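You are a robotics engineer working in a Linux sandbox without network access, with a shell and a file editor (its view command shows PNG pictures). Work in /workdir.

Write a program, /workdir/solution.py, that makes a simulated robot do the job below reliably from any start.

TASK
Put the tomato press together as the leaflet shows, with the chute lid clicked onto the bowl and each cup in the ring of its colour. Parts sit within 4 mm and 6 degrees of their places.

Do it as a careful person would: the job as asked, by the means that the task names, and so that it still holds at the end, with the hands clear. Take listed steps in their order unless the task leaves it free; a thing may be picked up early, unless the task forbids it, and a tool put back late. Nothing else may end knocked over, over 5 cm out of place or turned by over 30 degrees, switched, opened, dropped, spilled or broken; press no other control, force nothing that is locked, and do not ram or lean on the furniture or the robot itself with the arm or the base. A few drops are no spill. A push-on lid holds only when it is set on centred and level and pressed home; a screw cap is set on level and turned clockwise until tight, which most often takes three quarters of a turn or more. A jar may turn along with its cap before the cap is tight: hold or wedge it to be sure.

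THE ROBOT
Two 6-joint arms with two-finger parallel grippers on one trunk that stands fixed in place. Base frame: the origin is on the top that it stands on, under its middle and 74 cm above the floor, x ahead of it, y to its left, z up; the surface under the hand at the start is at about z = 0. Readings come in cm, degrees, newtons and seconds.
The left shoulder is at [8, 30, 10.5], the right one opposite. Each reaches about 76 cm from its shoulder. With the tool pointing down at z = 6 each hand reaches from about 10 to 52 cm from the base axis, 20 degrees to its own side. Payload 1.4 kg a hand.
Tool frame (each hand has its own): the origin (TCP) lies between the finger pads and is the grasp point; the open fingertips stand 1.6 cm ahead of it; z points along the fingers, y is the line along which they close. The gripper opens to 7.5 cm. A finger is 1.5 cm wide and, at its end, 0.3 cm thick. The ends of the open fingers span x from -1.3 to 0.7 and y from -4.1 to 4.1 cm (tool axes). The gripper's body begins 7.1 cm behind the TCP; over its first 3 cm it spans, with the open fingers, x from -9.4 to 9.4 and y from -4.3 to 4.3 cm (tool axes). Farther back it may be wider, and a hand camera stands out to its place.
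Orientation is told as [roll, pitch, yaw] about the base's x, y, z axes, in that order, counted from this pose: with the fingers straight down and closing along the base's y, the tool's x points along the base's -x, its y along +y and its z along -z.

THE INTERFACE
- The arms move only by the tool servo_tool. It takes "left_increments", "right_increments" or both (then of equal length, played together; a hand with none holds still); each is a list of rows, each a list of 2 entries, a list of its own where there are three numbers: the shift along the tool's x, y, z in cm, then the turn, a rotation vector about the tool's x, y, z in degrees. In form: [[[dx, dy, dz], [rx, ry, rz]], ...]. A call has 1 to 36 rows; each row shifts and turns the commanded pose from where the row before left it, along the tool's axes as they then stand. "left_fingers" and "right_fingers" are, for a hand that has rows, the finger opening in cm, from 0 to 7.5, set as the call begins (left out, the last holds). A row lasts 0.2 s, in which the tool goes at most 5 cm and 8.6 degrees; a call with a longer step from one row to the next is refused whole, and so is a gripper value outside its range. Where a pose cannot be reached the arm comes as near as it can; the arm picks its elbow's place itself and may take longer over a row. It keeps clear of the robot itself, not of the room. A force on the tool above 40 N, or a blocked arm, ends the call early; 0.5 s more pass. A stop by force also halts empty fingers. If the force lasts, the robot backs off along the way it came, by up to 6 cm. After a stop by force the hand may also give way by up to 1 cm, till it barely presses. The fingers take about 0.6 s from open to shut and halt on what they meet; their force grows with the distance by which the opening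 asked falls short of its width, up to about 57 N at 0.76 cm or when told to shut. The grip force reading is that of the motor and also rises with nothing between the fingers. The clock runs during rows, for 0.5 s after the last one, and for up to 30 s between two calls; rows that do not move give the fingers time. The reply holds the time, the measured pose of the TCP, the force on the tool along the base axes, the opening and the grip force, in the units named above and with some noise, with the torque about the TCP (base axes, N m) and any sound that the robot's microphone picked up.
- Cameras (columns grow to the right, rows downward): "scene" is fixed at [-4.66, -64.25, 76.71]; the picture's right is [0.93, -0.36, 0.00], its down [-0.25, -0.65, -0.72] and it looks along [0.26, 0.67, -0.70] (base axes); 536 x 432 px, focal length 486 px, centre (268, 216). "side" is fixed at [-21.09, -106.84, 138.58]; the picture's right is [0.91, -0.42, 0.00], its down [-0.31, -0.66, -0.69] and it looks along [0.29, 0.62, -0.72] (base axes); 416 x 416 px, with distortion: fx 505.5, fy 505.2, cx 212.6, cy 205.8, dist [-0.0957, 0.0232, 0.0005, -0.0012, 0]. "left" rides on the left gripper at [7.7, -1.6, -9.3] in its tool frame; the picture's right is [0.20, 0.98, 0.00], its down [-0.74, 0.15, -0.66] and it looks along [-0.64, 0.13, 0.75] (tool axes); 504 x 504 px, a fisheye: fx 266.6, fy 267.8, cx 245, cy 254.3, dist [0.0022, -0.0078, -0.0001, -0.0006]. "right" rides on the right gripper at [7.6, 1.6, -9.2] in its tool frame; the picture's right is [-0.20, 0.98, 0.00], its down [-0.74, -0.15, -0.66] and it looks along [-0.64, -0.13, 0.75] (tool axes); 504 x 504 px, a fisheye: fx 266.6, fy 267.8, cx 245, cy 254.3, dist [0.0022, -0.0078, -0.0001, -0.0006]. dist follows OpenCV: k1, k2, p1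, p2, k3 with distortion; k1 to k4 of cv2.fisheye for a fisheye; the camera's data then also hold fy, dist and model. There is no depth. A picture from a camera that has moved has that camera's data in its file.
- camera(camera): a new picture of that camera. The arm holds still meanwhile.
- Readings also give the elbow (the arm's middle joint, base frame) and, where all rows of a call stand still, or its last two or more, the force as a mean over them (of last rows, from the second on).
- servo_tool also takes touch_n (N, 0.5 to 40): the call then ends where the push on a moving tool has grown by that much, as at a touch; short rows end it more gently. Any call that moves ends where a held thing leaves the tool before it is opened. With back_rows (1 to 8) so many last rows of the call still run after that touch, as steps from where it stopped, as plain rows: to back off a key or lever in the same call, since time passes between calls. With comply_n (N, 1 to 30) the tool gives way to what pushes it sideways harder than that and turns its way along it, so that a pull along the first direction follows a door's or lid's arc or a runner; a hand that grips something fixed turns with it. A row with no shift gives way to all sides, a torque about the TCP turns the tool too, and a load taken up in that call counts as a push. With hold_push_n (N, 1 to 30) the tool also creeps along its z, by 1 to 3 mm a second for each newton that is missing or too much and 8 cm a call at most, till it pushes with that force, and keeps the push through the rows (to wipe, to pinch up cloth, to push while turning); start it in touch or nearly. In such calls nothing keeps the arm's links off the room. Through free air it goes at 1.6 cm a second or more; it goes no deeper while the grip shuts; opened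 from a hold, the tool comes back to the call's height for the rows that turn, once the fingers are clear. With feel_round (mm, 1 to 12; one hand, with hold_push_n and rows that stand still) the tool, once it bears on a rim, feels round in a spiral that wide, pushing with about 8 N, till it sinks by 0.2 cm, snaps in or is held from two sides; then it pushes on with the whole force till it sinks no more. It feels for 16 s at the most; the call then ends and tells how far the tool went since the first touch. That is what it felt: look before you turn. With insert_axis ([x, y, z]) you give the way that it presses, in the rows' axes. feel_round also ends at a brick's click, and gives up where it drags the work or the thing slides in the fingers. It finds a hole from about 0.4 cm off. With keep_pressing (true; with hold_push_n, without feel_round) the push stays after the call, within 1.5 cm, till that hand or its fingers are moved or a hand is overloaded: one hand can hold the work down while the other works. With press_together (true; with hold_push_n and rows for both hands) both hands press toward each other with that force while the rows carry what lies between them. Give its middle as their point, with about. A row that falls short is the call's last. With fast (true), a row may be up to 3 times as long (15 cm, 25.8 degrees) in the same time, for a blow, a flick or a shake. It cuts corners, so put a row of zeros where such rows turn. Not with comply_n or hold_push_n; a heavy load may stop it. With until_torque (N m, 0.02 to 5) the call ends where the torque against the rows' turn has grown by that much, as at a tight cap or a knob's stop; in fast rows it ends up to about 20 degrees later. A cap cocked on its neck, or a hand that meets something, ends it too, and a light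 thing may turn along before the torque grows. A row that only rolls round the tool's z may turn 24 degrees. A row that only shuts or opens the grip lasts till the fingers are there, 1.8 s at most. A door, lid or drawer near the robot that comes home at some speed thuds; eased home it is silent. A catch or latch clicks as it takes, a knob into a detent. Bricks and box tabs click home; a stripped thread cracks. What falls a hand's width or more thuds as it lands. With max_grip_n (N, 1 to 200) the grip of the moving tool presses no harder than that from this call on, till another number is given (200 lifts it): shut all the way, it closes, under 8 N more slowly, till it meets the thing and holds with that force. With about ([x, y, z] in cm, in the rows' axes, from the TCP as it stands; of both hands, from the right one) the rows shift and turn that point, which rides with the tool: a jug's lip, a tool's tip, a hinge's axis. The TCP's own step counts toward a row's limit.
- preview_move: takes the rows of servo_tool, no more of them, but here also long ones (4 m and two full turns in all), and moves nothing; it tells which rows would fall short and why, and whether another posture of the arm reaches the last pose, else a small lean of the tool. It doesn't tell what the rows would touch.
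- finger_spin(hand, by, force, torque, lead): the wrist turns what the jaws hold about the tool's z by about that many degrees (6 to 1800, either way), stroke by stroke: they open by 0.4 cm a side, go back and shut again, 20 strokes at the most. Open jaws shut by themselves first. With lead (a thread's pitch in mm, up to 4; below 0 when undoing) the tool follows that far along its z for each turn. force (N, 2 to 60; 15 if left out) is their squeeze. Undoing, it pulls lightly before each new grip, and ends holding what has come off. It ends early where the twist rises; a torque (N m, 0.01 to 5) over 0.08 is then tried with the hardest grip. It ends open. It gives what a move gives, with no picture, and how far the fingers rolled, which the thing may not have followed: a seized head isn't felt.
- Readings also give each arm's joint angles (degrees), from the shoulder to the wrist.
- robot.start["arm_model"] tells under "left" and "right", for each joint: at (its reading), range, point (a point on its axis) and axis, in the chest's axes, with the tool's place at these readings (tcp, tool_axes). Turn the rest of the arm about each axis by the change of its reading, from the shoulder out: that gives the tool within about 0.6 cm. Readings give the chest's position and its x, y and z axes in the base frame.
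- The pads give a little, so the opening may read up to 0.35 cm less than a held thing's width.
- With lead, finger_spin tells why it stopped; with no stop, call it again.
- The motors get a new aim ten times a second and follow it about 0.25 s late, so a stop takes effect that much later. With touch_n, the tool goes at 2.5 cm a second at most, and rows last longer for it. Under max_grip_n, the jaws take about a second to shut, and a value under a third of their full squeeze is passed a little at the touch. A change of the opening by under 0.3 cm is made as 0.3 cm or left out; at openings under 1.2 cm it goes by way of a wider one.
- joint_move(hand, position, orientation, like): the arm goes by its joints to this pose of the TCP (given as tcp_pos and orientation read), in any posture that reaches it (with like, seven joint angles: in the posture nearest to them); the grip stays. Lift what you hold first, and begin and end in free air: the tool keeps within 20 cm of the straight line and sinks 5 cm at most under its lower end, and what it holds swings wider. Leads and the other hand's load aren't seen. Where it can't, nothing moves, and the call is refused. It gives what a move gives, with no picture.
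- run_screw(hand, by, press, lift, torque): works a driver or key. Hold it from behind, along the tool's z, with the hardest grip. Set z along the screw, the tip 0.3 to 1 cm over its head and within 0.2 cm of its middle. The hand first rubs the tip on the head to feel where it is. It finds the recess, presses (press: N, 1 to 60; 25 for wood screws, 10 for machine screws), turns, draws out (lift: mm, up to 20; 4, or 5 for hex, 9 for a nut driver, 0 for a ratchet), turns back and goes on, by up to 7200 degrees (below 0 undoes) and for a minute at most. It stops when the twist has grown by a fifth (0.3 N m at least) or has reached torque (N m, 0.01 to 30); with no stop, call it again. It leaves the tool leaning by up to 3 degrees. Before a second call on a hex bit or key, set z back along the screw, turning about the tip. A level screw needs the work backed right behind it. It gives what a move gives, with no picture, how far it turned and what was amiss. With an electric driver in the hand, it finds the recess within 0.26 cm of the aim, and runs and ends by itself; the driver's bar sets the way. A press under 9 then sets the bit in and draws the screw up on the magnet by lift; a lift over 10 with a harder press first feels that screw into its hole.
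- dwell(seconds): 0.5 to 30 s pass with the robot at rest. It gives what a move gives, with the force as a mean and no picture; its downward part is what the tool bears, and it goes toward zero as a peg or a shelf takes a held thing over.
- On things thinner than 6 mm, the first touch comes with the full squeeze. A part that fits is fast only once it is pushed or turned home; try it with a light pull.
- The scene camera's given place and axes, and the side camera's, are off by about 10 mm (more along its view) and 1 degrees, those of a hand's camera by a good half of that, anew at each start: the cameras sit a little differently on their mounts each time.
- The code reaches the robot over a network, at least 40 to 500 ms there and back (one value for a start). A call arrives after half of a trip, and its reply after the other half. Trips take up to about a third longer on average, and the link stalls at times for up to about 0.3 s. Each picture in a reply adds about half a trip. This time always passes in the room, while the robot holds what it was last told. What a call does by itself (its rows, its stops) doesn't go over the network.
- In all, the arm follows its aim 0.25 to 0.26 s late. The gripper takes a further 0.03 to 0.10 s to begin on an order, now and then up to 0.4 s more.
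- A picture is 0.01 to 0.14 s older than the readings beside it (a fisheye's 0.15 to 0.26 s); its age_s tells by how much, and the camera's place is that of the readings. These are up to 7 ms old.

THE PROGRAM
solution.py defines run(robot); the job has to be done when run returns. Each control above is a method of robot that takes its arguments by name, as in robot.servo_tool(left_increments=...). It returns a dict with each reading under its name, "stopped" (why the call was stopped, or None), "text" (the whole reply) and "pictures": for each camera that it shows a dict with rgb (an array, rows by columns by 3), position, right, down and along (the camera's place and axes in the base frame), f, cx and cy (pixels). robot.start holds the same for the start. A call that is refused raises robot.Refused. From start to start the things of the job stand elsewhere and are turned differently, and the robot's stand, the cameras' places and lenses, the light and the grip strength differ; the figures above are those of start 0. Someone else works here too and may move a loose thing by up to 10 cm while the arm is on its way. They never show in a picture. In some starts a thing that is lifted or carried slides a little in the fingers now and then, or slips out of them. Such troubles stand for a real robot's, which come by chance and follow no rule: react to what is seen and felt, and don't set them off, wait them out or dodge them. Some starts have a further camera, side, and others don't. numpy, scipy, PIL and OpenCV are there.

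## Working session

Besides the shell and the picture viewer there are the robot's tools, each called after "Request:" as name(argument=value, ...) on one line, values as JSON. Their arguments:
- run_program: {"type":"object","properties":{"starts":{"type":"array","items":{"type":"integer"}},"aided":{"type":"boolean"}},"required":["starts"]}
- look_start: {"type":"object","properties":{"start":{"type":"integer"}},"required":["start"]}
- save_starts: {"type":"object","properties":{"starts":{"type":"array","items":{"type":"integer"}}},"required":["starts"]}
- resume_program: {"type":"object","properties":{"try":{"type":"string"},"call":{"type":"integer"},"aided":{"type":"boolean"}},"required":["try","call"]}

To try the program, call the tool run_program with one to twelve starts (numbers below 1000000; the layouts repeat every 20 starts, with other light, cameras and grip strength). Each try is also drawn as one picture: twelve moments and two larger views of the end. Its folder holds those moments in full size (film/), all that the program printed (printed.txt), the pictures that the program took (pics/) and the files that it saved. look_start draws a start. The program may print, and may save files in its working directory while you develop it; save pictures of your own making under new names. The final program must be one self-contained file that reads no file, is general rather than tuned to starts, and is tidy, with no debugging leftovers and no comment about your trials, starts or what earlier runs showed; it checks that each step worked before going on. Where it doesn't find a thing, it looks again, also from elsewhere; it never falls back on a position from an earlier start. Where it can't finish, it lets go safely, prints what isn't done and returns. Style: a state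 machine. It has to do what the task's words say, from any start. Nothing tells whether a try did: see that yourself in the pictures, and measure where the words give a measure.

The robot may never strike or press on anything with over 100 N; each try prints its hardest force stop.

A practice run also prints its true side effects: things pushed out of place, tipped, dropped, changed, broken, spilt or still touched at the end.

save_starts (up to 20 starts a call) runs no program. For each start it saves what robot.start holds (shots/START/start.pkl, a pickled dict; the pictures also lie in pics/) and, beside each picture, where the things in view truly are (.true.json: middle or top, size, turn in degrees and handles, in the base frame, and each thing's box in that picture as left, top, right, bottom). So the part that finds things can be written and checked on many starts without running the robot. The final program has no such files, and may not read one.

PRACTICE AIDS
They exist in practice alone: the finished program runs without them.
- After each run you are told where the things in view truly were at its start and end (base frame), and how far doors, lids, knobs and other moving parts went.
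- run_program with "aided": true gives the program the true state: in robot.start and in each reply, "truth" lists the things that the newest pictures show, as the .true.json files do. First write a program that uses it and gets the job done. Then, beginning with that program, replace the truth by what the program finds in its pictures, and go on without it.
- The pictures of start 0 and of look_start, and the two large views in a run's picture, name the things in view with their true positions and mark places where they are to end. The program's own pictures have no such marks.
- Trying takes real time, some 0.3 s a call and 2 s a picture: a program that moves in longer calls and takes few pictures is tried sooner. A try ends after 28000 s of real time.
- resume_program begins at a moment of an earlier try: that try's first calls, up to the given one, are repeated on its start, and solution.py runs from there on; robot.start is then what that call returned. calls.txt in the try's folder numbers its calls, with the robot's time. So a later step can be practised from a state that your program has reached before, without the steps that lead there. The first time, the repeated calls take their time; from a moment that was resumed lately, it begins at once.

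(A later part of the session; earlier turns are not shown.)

```bash
cd /workdir; cat src/c_vision.py
```

```text
# ---------------------------------------------------------------- pictures and model fitting

BINS = 8
BLURS = (4.0, 2.0, 1.0)
EDGE_FLOOR = 0.012
PIXEL_NOISE = 1.0


class View:
    """A picture with its lens, its edge maps and the camera's pose as far as it is known."""

    def __init__(self, picture):
        self.lens = picture
        self.rgb = np.ascontiguousarray(picture["rgb"])
        self.pose = pose(np.array([picture[k] for k in ("right", "down", "along")]).T, picture["position"])
        u, _, vt = np.linalg.svd(self.pose[:3, :3])
        self.pose[:3, :3] = u @ vt
        self.fisheye = picture.get("model") == "fisheye"
        self.size = np.array(self.rgb.shape[1::-1])
        self.usable = np.zeros(self.rgb.shape[:2], np.uint8)
        self.usable[3:-3, 3:-3] = 1
        if self.fisheye:
            y, x = np.indices(self.usable.shape)
            self.usable[np.hypot(x - picture["cx"], y - picture["cy"]) > 274] = 0
        self.smooth = cv2.GaussianBlur(self.rgb.astype(np.float32), (0, 0), 0.8)
        logs = np.log(self.smooth + 25)
        r, g, b = cv2.split(logs)
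        features = cv2.merge([(r + g + b) / 3, (r - g) * 0.9, ((r + g) / 2 - b) * 0.9])
        self.gx = cv2.Scharr(features, cv2.CV_32F, 1, 0) / 32
        self.gy = cv2.Scharr(features, cv2.CV_32F, 0, 1) / 32
        self.maps = None

    def project(self, points):
        """Pixels of points given in the camera's axes."""
        lens = self.lens
        x, y, z = np.moveaxis(points, -1, 0)
        if self.fisheye:
            r = np.hypot(x, y) + 1e-9
            t = np.arctan2(r, z)
            k, t2 = lens["dist"], np.minimum(t * t, 2.0)
            s = t * (1 + t2 * (k[0] + t2 * (k[1] + t2 * (k[2] + t2 * k[3])))) / r
            a, b = x * s, y * s
        else:
            a, b = x / np.maximum(z, 1e-3), y / np.maximum(z, 1e-3)
            if "dist" in lens:
                k, r2 = lens["dist"], np.minimum(a * a + b * b, 1.0)
                s = 1 + r2 * (k[0] + r2 * (k[1] + r2 * k[4]))
                a, b = a * s, b * s
        return np.stack([lens["cx"] + lens["f"] * a, lens["cy"] + lens.get("fy", lens["f"]) * b], -1) - 0.5

    def index(self, pixels):
        p = np.clip(np.rint(pixels), 0, self.size - 1).astype(int)
        return p[..., 1], p[..., 0]

    def edge_maps(self):
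        """For each blur and each direction, how much of an edge lies across it at each pixel."""
        if self.maps is None:
            xx, xy, yy = (self.gx ** 2).sum(2), (self.gx * self.gy).sum(2), (self.gy ** 2).sum(2)
            self.maps = np.zeros((len(BLURS), BINS) + xx.shape, np.float32)
            for k in range(BINS):
                c, s = math.cos(np.pi * k / BINS), math.sin(np.pi * k / BINS)
                across = np.maximum(c * c * xx + 2 * c * s * xy + s * s * yy, 0)
                e = np.maximum(across - 3 * (xx + yy - across), 0)
                e = e / (e + (1.5 * EDGE_FLOOR) ** 2) * self.usable
                wide = cv2.GaussianBlur(e, (0, 0), 7)
                for level, blur in enumerate(BLURS):
                    self.maps[level, k] = cv2.GaussianBlur(e, (0, 0), blur) - 0.6 * wide
        return self.maps

    def edges_across(self, pixels, normals, width):
        """Offsets and strengths (0 to 1) of the edges that lie across each normal."""
        k = np.arange(-width - 1, width + 1.1, 0.5)
        side = normals[:, ::-1] * [-1, 1]
        gx = gy = 0
        for t in (-1.5, 0, 1.5):
            at = ((pixels + t * side)[:, None] + k[:, None] * normals[:, None]).astype(np.float32)
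            gx, gy = (s + cv2.remap(g, at, None, cv2.INTER_CUBIC) / 3 for s, g in ((gx, self.gx), (gy, self.gy)))
        nx, ny = normals[:, 0, None, None], normals[:, 1, None, None]
        across, along = ((gx * nx + gy * ny) ** 2).sum(2), ((gy * nx - gx * ny) ** 2).sum(2)
        e = np.sqrt(across)
        left, mid, right = e[:, :-2], e[:, 1:-1], e[:, 2:]
        peak = (mid > left) & (mid >= right)
        offsets = k[1:-1] + np.where(peak, 0.25 * (left - right) / np.minimum(left - 2 * mid + right, -1e-9), 0)
        power = np.maximum(across - 3 * along, 0)[:, 1:-1]
        strength = peak * power / (power + EDGE_FLOOR ** 2)
        top = np.argsort(-strength, axis=1)[:, :4]
        return np.take_along_axis(offsets, top, 1), np.take_along_axis(strength, top, 1)


class Outline:
    """The edges that a view should show of some solids; all poses are in the camera's axes."""

    def __init__(self, view, solids, M, blockers=(), most=600):
        eye = inv(M)[:3, 3]
        p, t, n, there, outline = all_edges(solids, eye)
        self.ids = np.flatnonzero(there)
        self.whole = len(self.ids)
        seen = apply(M, p[self.ids])
        self.ids = self.ids[(view.usable[view.index(view.project(seen))] > 0) & (seen[:, 2] > 1)]
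        self.ids = self.ids[::len(self.ids) // (3 * most) + 1]
        lifted = apply(M, p[self.ids] + 0.04 * n[self.ids])
        free = first_hit(solids, M, np.zeros(3), lifted) > 1
        for others, at in blockers:
            free[free] = first_hit(others, at, np.zeros(3), lifted[free]) > 0.985
        self.ids = self.ids[free]
        if len(self.ids) > most:
            self.ids = self.ids[np.linspace(0, len(self.ids) - 1, most).astype(int)]
        self.points, self.outline = p[self.ids], outline[self.ids]
        seen = apply(M, self.points)
        self.pixels = view.project(seen)
        along = view.project(seen + 0.01 * t[self.ids] @ M[:3, :3].T) - self.pixels
        self.normals = unit(along)[:, ::-1] * [-1, 1]
        self.weight = np.clip(np.linalg.norm(along, axis=1) * 100 * EDGE_STEP / 5, 0.1, 1)
        self.weight *= np.where(self.outline, 1.0, 0.6)
        self.jacobian = np.stack([view.project(apply(nudge(M, d), self.points)) - self.pixels
                                  for d in np.eye(6) * 0.01], -1) * 100


class Fit:
    """A pose in the camera's axes, what the edges tell of it, and how well they agree with it."""

    def __init__(self, M, info=None, score=0.0, count=0.0, merit=-1e9):
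        self.pose, self.score, self.count, self.merit = M, score, count, merit
        self.info = np.zeros((6, 6)) if info is None else info
        self.pull = np.zeros(6)


def match(offsets, strength, expected, sigma):
    """Soft choice among edge candidates: the offset taken and the belief in it."""
    w = strength * np.exp(-0.5 * ((offsets - expected[:, None]) / sigma) ** 2)
    total = w.sum(1) + 1e-9
    return (w * offsets).sum(1) / total, total / (total + 0.15)


def refine(view, solids, prior, spread, start, blockers=(), widths=(2.5, 1.5, 1.0)):
    """Draws the edges of the solids onto those of the picture, from pose start.

    The prior pose holds within the covariance spread (of a nudge)."""
    M, stiffness, fit = start, np.linalg.inv(spread), Fit(start)
    for sigma in widths:
        o = Outline(view, solids, M, blockers)
        if len(o.ids) < 12:
            return Fit(M)
        offsets, strength = view.edges_across(o.pixels, o.normals, 2 * sigma + 1)
        J = np.einsum("ni,nij->nj", o.normals, o.jacobian)
        off, x = gap(prior, M), np.zeros(6)
        for s in sigma * np.array([1, 1, 0.85, 0.7, 0.7]):
            target, belief = match(offsets, strength, J @ x, s)
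            w = belief * o.weight / PIXEL_NOISE ** 2
            info = J.T @ (J * w[:, None])
            x = np.linalg.solve(info + stiffness, J.T @ (w * target) - stiffness @ off)
        M = nudge(M, x)
        agree = (strength * np.exp(-0.5 * ((offsets - (J @ x)[:, None]) / 1.0) ** 2)).max(1)
        count = o.weight.sum()
        score = agree @ o.weight / count
        fit = Fit(M, info, score, count, (score - 0.25) * count * 0.4 - 0.5 * (off + x) @ stiffness @ (off + x))
        fit.pull = J.T @ (w * (target - J @ x))
    return fit


def locate(view, solids, prior, spread, blockers=(), tries=3, swarm=1500):
    """Searches the poses round the prior for those whose edges fit the picture, and refines the best."""
    o = Outline(view, solids, prior, blockers, most=260)
    if len(o.ids) < 12:
        return Fit(prior)
    rng, root, maps = np.random.default_rng(0), np.linalg.cholesky(spread), view.edge_maps()
    J = (o.jacobian @ root).astype(np.float32)
    bins = np.rint(np.arctan2(o.normals[:, 1], o.normals[:, 0]) / np.pi * BINS).astype(int) % BINS
    across = np.einsum("ni,nij->nj", o.normals, J)
    sense = across.T @ across / len(across)
    x = np.r_[np.zeros((1, 6)), rng.normal(size=(2 * swarm, 6)) * 1.2]
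    for level, pixels in ((0, 3.0), (0, 2.0), (1, 1.2), (1, 0.8), (2, 0.5), (2, 0.0)):
        row, column = view.index(o.pixels + (x.astype(np.float32) @ J.reshape(-1, 6).T).reshape(len(x), -1, 2))
        value = maps[level][bins, row, column] @ o.weight * BLURS[level] ** 0.5 * 0.5 - 0.5 * (x * x).sum(1)
        order, kept = np.argsort(-value)[:400], []
        while len(order) and len(kept) < (16 if pixels else tries):
            kept.append(x[order[0]])
            d = x[order] - kept[-1]
            order = order[((d @ sense) * d).sum(1) > max(pixels, 1.5) ** 2]
        x = np.array(kept)
        if pixels:
            step = np.linalg.cholesky(np.linalg.inv(sense * 4 / pixels ** 2 + np.eye(6) * 4))
            x = np.r_[x, x[rng.integers(len(x), size=swarm // 2)] + rng.normal(size=(swarm // 2, 6)) @ step.T]
    fits = [refine(view, solids, prior, spread, nudge(prior, root @ v), blockers) for v in x]
    return max(fits, key=lambda f: f.merit)


def carry(spread, A, B):
    """The covariance of a nudge of B, where B rides with A and spread is that of a nudge of A."""
    J = carried(A, B)
    return J @ spread @ J.T


def carried(A, B):
    """How a nudge of A shows as a nudge of B."""
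    D = inv(A) @ B
    J = np.kron(np.eye(2), D[:3, :3].T)
    J[:3, 3:] = D[:3, :3].T @ np.cross(np.eye(3), D[:3, 3]).T * np.pi / 180
    return J


def sigmas(*values):
    return np.diag(np.square(values)).astype(float)
```

```bash
cd /workdir/dev; cat lib.py tr.py kin.py rob.py cam.py pm.py
```

```text
import sys,glob,pickle,time,json,os
sys.path.insert(0,'/workdir/dev')
for _f in sorted(glob.glob('/workdir/src/*.py')): exec(compile(open(_f).read(),_f,'exec'))
from tr import truth,start
np.set_printoptions(precision=2,suppress=True,linewidth=170)
def grid(ims,n):
    ims=list(ims)
    while len(ims)%n: ims.append(np.zeros_like(ims[0]))
    return np.vstack([np.hstack(ims[i:i+n]) for i in range(0,len(ims),n)])
def crop(view,pix,size=400,text='',box=None,gamma=.75):
    P=np.concatenate([p for p in pix if len(p)]) if box is None else np.array(box)
    c=(P.min(0)+P.max(0))/2; r=max((P.max(0)-P.min(0)).max()/2+12,25); s=size/2/r
    A=np.array([[s,0,size/2-s*c[0]],[0,s,size/2-s*c[1]]])
    im=cv2.warpAffine((255*(view.rgb[:,:,::-1]/255.)**gamma).astype(np.uint8),A,(size,size),flags=cv2.INTER_CUBIC)
    for p,col in zip(pix,[(255,0,255),(0,255,255),(255,255,0),(0,255,0)]*9):
        for u in p: cv2.circle(im,tuple(np.rint((A@[*u,1])*8).astype(int)),7,col,-1,cv2.LINE_AA,3)
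    cv2.putText(im,text,(3,14),0,.45,(0,0,0),3); cv2.putText(im,text,(3,14),0,.45,(0,255,255),1)
    return im
import json,glob,pickle
def truth(s):
    d={}
    for f in glob.glob(f'/workdir/shots/{s}/pics/*.true.json'):
        for t in json.load(open(f))['things']: d[t['name']]=t
    return d
def start(s): return pickle.load(open(f'/workdir/shots/{s}/start.pkl','rb'))
if __name__=='__main__':
    for s in range(20):
        d=truth(s); st=start(s)
        print('==',s,list(st['pictures']),st['left_tcp_pos'],st['right_tcp_pos'],st['pictures']['scene']['position'],st['pictures']['scene']['rgb'].shape,st['pictures']['left']['rgb'].shape,st['pictures']['left']['f'], st['chest position'])
        for k in sorted(d):
            t=d[k]; print('  ',k,t['centre'],t['size'],t['yaw'],t['tilt'],t['foot_top_z'],{a:b for a,b in t.items() if a not in('name','centre','size','yaw','tilt','foot_top_z','box')})
import numpy as np, math
from scipy.spatial.transform import Rotation as Ro
np.set_printoptions(precision=2,suppress=True,linewidth=170)
R0=np.diag([-1.,1,-1])
def rv(v): return Ro.from_rotvec(np.radians(np.asarray(v,float))).as_matrix()
def Rx(a): return rv([a,0,0])
def Ry(a): return rv([0,a,0])
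def Rz(a): return rv([0,0,a])
def logR(R): return np.degrees(Ro.from_matrix(R).as_rotvec())
def rpy2R(o): return Rz(o[2])@Ry(o[1])@Rx(o[0])@R0
def R2rpy(R): return Ro.from_matrix(R@R0.T).as_euler('xyz',degrees=True)
def T(R=np.eye(3),p=(0,0,0)):
    M=np.eye(4); M[:3,:3]=R; M[:3,3]=p; return M
def inv(M): return T(M[:3,:3].T,-M[:3,:3].T@M[:3,3])
def unit(v): v=np.asarray(v,float); return v/np.linalg.norm(v)
SIDE={'left':1,'right':-1}
L1=26.4; L2=math.hypot(24.5,6); A2=math.degrees(math.atan2(6,24.5))
LO=np.array([-148,-88,2,-88,2,-118.]); HI=np.array([173,118,175,88,178,118.])
def fk(h,q,full=False):
    s=SIDE[h]
    M=T(Rz(-s*q[0]),[6,30*s,10.5]); F=[M]
    M=M@T(Ry(q[1]),[2,0,0]); F.append(M)
    M=M@T(Ry(q[2]-90),[0,0,L1]); F.append(M)
    M=M@T(Ry(q[3]-90),[24.5,0,6]); F.append(M)
    M=M@T(Rx(s*(q[4]-90)),[0,0,-7.4]); F.append(M)
    M=M@T(Rz(s*q[5])); F.append(M)
    M=M@T(R0,[-4.4,0,-16.63])
    return (M,F) if full else M
def ik(h,M):
    """joint angles and margin (deg) to the nearest limit"""
    s=SIDE[h]; R=M[:3,:3]
    W=M[:3,3]-4.4*R[:,0]-16.63*R[:,2]-[6,30*s,10.5]
    a=math.degrees(math.atan2(W[1],W[0]))
    Q=Rz(-a)@R@R0
    ph,b,c=Ro.from_matrix(Q).as_euler('YXZ',degrees=True)
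    r=math.hypot(W[0],W[1])-2+7.4*math.sin(math.radians(ph)); z=W[2]+7.4*math.cos(math.radians(ph))
    d=math.hypot(r,z); ce=(d*d-L1*L1-L2*L2)/(2*L1*L2)
    over=max(0,abs(ce)-1)
    e=math.degrees(math.acos(max(-1,min(1,ce))))
    q1=math.degrees(math.atan2(r,z)-math.atan2(L2*math.sin(math.radians(e)),L1+L2*math.cos(math.radians(e))))
    q2=e+A2
    q3=ph-q1-(q2-90)+90
    q=np.array([-s*a,q1,q2,q3,90+s*b,s*c])
    m=min((q-LO).min(),(HI-q).min(),e-15)-200*over
    return q,m
if __name__=='__main__':
    import sys; sys.path.insert(0,'/workdir/dev')
    from tr import *
    for s in (0,6,10):
        st=start(s)
        for h in SIDE:
            q=np.delete(st[h+'_joint angles'],2); M=fk(h,q)
            print(M[:3,3],st[h+'_tcp_pos'],R2rpy(M[:3,:3]),st[h+'_orientation'],ik(h,M)[0]-q)
    for pitch in (0,15,30,45,60,75,90):
        print('pitch',pitch)
        for z in (0,5,10,15,20,25,30,35,40):
            ok=[x for x in range(5,90) if ik('left',T(Ry(-pitch)@R0,[x+6,30,z]))[1]>2]
            print('  ',z,(ok[0],ok[-1]) if ok else None,end='')
        print()
import sys; sys.path.insert(0,'/workdir/dev')
from kin import *
import pickle
class Bot:
    def __init__(s,robot):
        s.r=robot; s.last=robot.start; s.cmd={h:s.pose(h) for h in SIDE}; s.n=0
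    def pose(s,h,r=None):
        r=r or s.last
        return T(rpy2R(r[h+'_orientation']),r[h+'_tcp_pos'])
    def rows(s,A,B,step=3.,rot=6.):
        n=max(1,int(np.ceil(max(np.linalg.norm(B[:3,3]-A[:3,3])/step,np.linalg.norm(logR(A[:3,:3].T@B[:3,:3]))/rot))))
        w=logR(A[:3,:3].T@B[:3,:3]); out=[]; R=A[:3,:3]
        for i in range(n):
            out.append([(R.T@(B[:3,3]-A[:3,3])/n).tolist(),(w/n).tolist()]); R=R@rv(w/n)
        return out
    def move(s,h,B,step=3.,rot=6.,still=2,fingers=None,**k):
        rows=s.rows(s.cmd[h],B,step,rot)+[[[0,0,0],[0,0,0]]]*still
        if fingers is not None: k[h+'_fingers']=fingers
        for i in range(0,len(rows),36):
            s.last=s.r.servo_tool(**{h+'_increments':rows[i:i+36]},**k)
            if s.last['stopped']: print('STOP',s.last['stopped']); break
        s.cmd[h]=B.copy() if not s.last['stopped'] else s.pose(h)
        P=s.pose(h)
        print(h,'t',s.last['t'],'goal',B[:3,3],R2rpy(B[:3,:3]),'err',P[:3,3]-B[:3,3],logR(P[:3,:3]@B[:3,:3].T),'F',s.last[h+'_force'],'q',s.last[h+'_joint angles'],list(s.last['pictures']))
        return s.last
    def snap(s,c,tag=''):
        r=s.r.camera(camera=c)
        d=dict(r); s.n+=1
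        pickle.dump(d,open(f'snap{s.n:03d}_{c}{tag}.pkl','wb'))
        return r
CAM={'left':T(np.array([[.2,.98,0],[-.74,.15,-.66],[-.64,.13,.75]]).T,[7.7,-1.6,-9.3]),'right':T(np.array([[-.2,.98,0],[-.74,-.15,-.66],[-.64,-.13,.75]]).T,[7.6,1.6,-9.2])}
from tr import truth
def cyls(tr):
    out=[]
    for k,t in tr.items():
        if 'tray' in k or 'leaflet' in k: continue
        c=t['centre']
        if 'base' in k: out+=[(c[0]+3,c[1],8,15),(c[0]+9,c[1],3,15),(c[0],c[1],14,2)]
        else: out.append((c[0],c[1],max(t['size'][:2])/2,t['foot_top_z'][1]))
    return np.array(out)
def spheres(h,M):
    s=SIDE[h]
    S=np.array([[-.3,4,.6,1],[-.3,-4,.6,1],[-1,4.8,-2,1.6],[-1,-4.8,-2,1.6],[-2.5,5.5,-5,2.5],[-2.5,-5.5,-5,2.5],[-4.4,0,-9,5],[-4.4,0,-14,4],[7.7,-1.6*s,-9.8,2.2],[3,-s,-11,1.5]])
    return np.hstack([S[:,:3]@M[:3,:3].T+M[:3,3],S[:,3:]])
def clear(h,M,C):
    S=spheres(h,M)
    dr=np.hypot(S[:,None,0]-C[:,0],S[:,None,1]-C[:,1])-C[:,2]; dz=S[:,None,2]-C[:,3]
    d=np.where((dr>0)&(dz>0),np.hypot(dr,dz),np.maximum(dr,dz))-S[:,3:]
    leaf=np.where(S[:,2]<30,(50+S[:,2]*.5-S[:,0])*.89-S[:,3],9)
    return min(d.min(),(S[:,2]-S[:,3]-1.2).min(),leaf.min())
def view(h,X,dist,elev,C,az=None,n=1200,rng=np.random.default_rng(0)):
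    X=np.asarray(X,float); best=None
    a0=np.degrees(np.arctan2(X[1]-30*SIDE[h],X[0]-6))
    for i in range(n):
        a=(a0+rng.uniform(-70,70)) if az is None else az+rng.uniform(-25,25)
        e=elev+rng.normal()*8; d=dist*np.exp(abs(rng.normal())*.25); off=rng.uniform(8,35)
        v=Rz(a)@Ry(e-90)@[0,0,-1]
        R=Rz(a)@Ry(-(90-e+off-41))@Rz(rng.normal()*10)@R0
        M=T(R,X-d*v-R@CAM[h][:3,3])
        cost=abs(e-elev)/8+(d/dist-1)*6+abs(off-22)/15+(0 if az is None else abs(a-az)/25)
        if best is not None and cost>best[0]: continue
        if ik(h,M)[1]>5 and ik(h,M)[0][1]>-30 and ik(h,M)[0][2]<136 and clear(h,M,C)>2: best=(cost,M,e,d,a)
    return best
def jpath(h,A,B,n=None):
    qa,qb=ik(h,A)[0],ik(h,B)[0]
    n=n or max(2,int(np.abs(qa-qb).max()/3.5)+1)
    return [fk(h,qa+(qb-qa)*t) for t in np.linspace(0,1,n+1)[1:]]
def up(h,M):
    q=ik(h,M)[0]; return fk(h,[q[0],0,70,55,90,0])
def go(b,h,B,C,fingers=None):
    A=b.cmd[h]
    for way in ([B],[up(h,A),B],[up(h,B),B],[up(h,A),up(h,B),B]):
        P=[];a=A
        for w in way: P+=jpath(h,a,w); a=w
        if min(clear(h,M,C) for M in P)>1.2: break
    else: print('unsafe',min(clear(h,M,C) for M in P))
    rows=[];a=A
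    for M in P: rows+=b.rows(a,M,4.5,8); a=M
    k={} if fingers is None else {h+'_fingers':fingers}
    rows+=[[[0,0,0],[0,0,0]]]*2
    for i in range(0,len(rows),36):
        b.last=b.r.servo_tool(**{h+'_increments':rows[i:i+36]},**k)
        odd(b.last)
    b.cmd[h]=B
    if np.abs(np.delete(b.last[h+'_joint angles'],2)-ik(h,B)[0]).max()>2.5:
        print('resync'); jm(b,h,B)
def odd(r):
    for l in r['text'].split('\n'):
        if not l.startswith(('left_','right_','t:','chest','head','left joints allow','right joints allow')): print('  ##',l)
def jm(b,h,B):
    try:
        b.last=b.r.joint_move(hand=h,position=B[:3,3].tolist(),orientation=R2rpy(B[:3,:3]).tolist(),like=np.insert(ik(h,B)[0],2,0).tolist()); odd(b.last); b.cmd[h]=B
    except b.r.Refused as e: print('refused',e)
def shot(b,h,tag):
    r=b.r.camera(camera=h); b.n+=1
    d=dict(b.last); d.update(r); d['cmd']=b.cmd[h]; d['hand']=h
    pickle.dump(d,open(f'snap{b.n:03d}_{tag}.pkl','wb'))
import sys; sys.path.insert(0,'/workdir/dev')
from kin import *
import cv2, pickle, glob
def campose(p): return T(np.array([p['right'],p['down'],p['along']]).T,p['position'])
def proj_c(p,X):
    X=np.asarray(X,float); x,y,z=X[...,0],X[...,1],X[...,2]
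    fy=p.get('fy',p['f'])
    if p.get('model')=='fisheye':
        r=np.hypot(x,y)+1e-12; t=np.arctan2(r,z); k=p['dist']; t2=t*t
        s=t*(1+t2*(k[0]+t2*(k[1]+t2*(k[2]+t2*k[3]))))/r
        return np.stack([p['cx']+p['f']*x*s,p['cy']+fy*y*s],-1)
    a=x/z;b=y/z
    if 'dist' in p:
        k=p['dist']; r2=a*a+b*b; g=1+r2*(k[0]+r2*(k[1]+r2*k[4]))
        a,b=a*g+2*k[2]*a*b+k[3]*(r2+2*a*a),b*g+k[2]*(r2+2*b*b)+2*k[3]*a*b
    return np.stack([p['cx']+p['f']*a,p['cy']+fy*b],-1)
def proj(p,X,C=None):
    C=campose(p) if C is None else C
    return proj_c(p,(np.asarray(X,float)-C[:3,3])@C[:3,:3])
def rect(p,o,u,v,w,h,s,C=None):
    """plane patch with origin o, axes u (right), v (down), size w x h cm at s px/cm"""
    a,b=np.meshgrid(np.arange(int(w*s))/s,np.arange(int(h*s))/s)
    X=np.asarray(o)+a[...,None]*u+b[...,None]*v
    uv=proj(p,X,C).astype(np.float32)
    return cv2.remap(p['rgb'][:,:,::-1],uv[...,0],uv[...,1],cv2.INTER_CUBIC)
def load(f):
    d=pickle.load(open(f,'rb')); return list(d['pictures'].values())[0]
def grid(ims,n):
    ims=list(ims)
    while len(ims)%n: ims.append(np.zeros_like(ims[0]))
    return np.vstack([np.hstack(ims[i:i+n]) for i in range(0,len(ims),n)])
from lib import *
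D0=dict(
cup=dict(rt=3.2,rb=2.95,w=.2,f=.3,h=7.0),
bowl=dict(r=5.5,w=.3,h=6.2,f=.5,hole=1.3,sa=35.,sr=.65,sz=1.6,sl=8.8,st=10.,oy=.7,ch=.3),
seal=dict(r=2.2,ri=1.45,h=1.2,rt=2.1),
cage=dict(r=5.05,ri=4.62,h=6.4,t=1.0,rb=5.05,rbi=3.9,hb=.4,bo=4.9,bi=4.6,bw=.45,ph=0.),
sieve=dict(r=4.45,ri=4.05,h=7.6,band=1.0,r2=4.3,r3=3.6,z3=.8,fo=3.2,fi=2.5),
pusher=dict(r=1.8,z1=4.6,z2=5.1,rf=2.55,rk=1.2,h=7.9,ch=.25),
funnel=dict(rn=2.8,rni=2.5,zn=1.4,r=5.4,w=.35,h=3.6,rl=2.1,rl2=2.6,zl=1.5),
lid=dict(r=5.85,z1=3.0,r2=5.5,z2=3.4,rc=2.25,rci=1.95,z3=3.6,h=8.5),
auger=dict(rb=2.4,r1=1.8,z1=4.4,r2=.8,z2=5.3,rp=.7,h=7.4,rf=2.85,zf=.8,rf2=2.4,zf2=3.4),
base=dict(oy=2.8,rb=6.8,rt=6.0,zt=8.6,rt2=5.6,h=9.3,rc=1.2,zc=11.3,rs=.62,zs=14.2,rtip=.35,ztip=15.,hp=1.6,cx=5.6,cy=-9.3,ro=3.85,ri=3.45,rp=3.05,dp=.5,px=10.5,py=11.,cr=2.5,kx0=.6,kx1=1.4,ky0=6.2,ky1=8.2,kz0=9.3,kz1=11.,zf=.4),
)
def prism(poly,z0,z1): return Hull([(x,y,z) for x,y in poly for z in (z0,z1)])
def build(n,d):
    g=type('G',(),d)
    if n=='cup': return [Lathe([(0,0),(g.rb-.15,0),(g.rb,.15),(g.rt,g.h),(g.rt-g.w,g.h),(g.rb-g.w,g.f),(0,g.f)],soft=(1,2))]
    if n=='bowl':
        O=shift(0,g.oy,0)
        S=[Lathe([(g.hole,0),(g.r-g.ch,0),(g.r,g.ch),(g.r,g.h),(g.r-g.w,g.h),(g.r-g.w,g.f),(g.hole,g.f)],O,soft=(1,2))]
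        for s in (-1,1):
            F=O@pose(rot_z(-90+s*g.sa))@pose(rot_y(90+g.st),(5.4,0,g.sz))
            S.append(Lathe([(0,0),(g.sr,0),(g.sr,g.sl-5.4),(0,g.sl-5.4)],F,soft=(1,)))
        return S
    if n=='seal': return [Lathe([(g.ri,0),(g.r,0),(g.rt,g.h),(g.ri,g.h)])]
    if n=='cage':
        S=[Lathe([(g.ri,g.h-g.t),(g.r,g.h-g.t),(g.r,g.h),(g.ri,g.h)]),Lathe([(g.rbi,0),(g.rb,0),(g.rb,g.hb),(g.rbi,g.hb)])]
        return S+[box((g.bi,g.bo),(-g.bw,g.bw),(g.hb,g.h-g.t),pose(rot_z(g.ph+60*k))) for k in range(6)]
    if n=='sieve': return [Lathe([(g.fi,0),(g.fo,0),(g.fo,g.z3),(g.r3,g.z3),(g.r2,g.h-g.band),(g.r,g.h-g.band),(g.r,g.h),(g.ri,g.h),(g.ri,g.h-g.band),(g.fo,g.z3+.01),(g.fi,g.z3+.01)],soft=(4,5))]
    if n=='pusher': return [Lathe([(0,0),(g.r-.3,0),(g.r,.3),(g.r,g.z1),(g.rf,g.z1),(g.rf,g.z2),(g.rk,g.z2),(g.rk,g.h-g.ch),(g.rk-g.ch,g.h),(0,g.h)],soft=(1,2,7,8))]
    if n=='funnel': return [Lathe([(g.rni,0),(g.rn,0),(g.rn,g.zn),(g.r,g.h),(g.r-g.w,g.h),(g.rl2,g.zl),(g.rl,g.zl),(g.rl,g.zl-.3),(g.rni,g.zl-.3)])]
    if n=='lid': return [Lathe([(g.r-.3,0),(g.r,0),(g.r,g.z1),(g.r2,g.z2),(g.rc,g.z3),(g.rc,g.h),(g.rci,g.h),(g.rci,g.z1),(g.r-.3,g.z1-.3)],soft=(2,3))]
    if n=='auger': return [Lathe([(0,0),(g.rb,0),(g.rf,g.zf),(g.rf2,g.zf2),(g.r1,g.z1),(g.r2,g.z2),(g.rp,g.z2+.01),(g.rp,g.h),(0,g.h)],soft=(1,2,3,5))]
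    if n=='base':
        O=shift(0,g.oy,0)
        S=[Lathe([(0,g.hp),(g.rb,g.hp),(g.rt,g.zt),(g.rt2,g.h),(g.rc,g.h),(g.rc,g.zc-.2),(g.rc-.2,g.zc),(g.rs,g.zc),(g.rs,g.zs),(g.rtip,g.ztip),(0,g.ztip)],O,soft=(2,3,5,6))]
        poly=[(sx*(g.px-g.cr)+g.cr*math.cos(a),sy*(g.py-g.cr)+g.cr*math.sin(a)) for k,(sx,sy) in enumerate([(1,1),(-1,1),(-1,-1),(1,-1)]) for a in np.radians(90*k+np.array([0,22.5,45,67.5,90]))]
        S.append(prism(poly,g.zf,g.hp))
        for s in (-1,1):
            F=O@shift(s*g.cx,g.cy,g.hp)
            S.append(Lathe([(g.ri,0),(g.ro,0),(g.ro,.02),(g.ri,.02)],F,soft=(0,1)))
            S.append(box((s*g.kx0,s*g.kx1),(g.ky0,g.ky1),(g.kz0,g.kz1),O))
        return S
KIND={'green skin cup':'cup','red sauce cup':'cup','press bowl':'bowl','shaft seal':'seal','wiper cage':'cage','sieve basket':'sieve','tomato pusher':'pusher','feed funnel':'funnel','chute lid':'lid','press auger':'auger','tomato press base':'base'}
def tpose(t): return pose(rot_z(t['yaw']),(*t['centre'][:2],t['foot_top_z'][0]))
def snaps():
    out=[]
    for f in sorted(glob.glob('/workdir/runs/00[45]_start3/snap*.pkl')):
        d=pickle.load(open(f,'rb')); tr=truth(3)
        if '005_start3' in f and int(f.split('snap')[1][:3])>=32: del tr['red sauce cup']
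        out.append((f[14:17]+'/'+f.split('snap')[1][:-4],d,tr))
    return out
```

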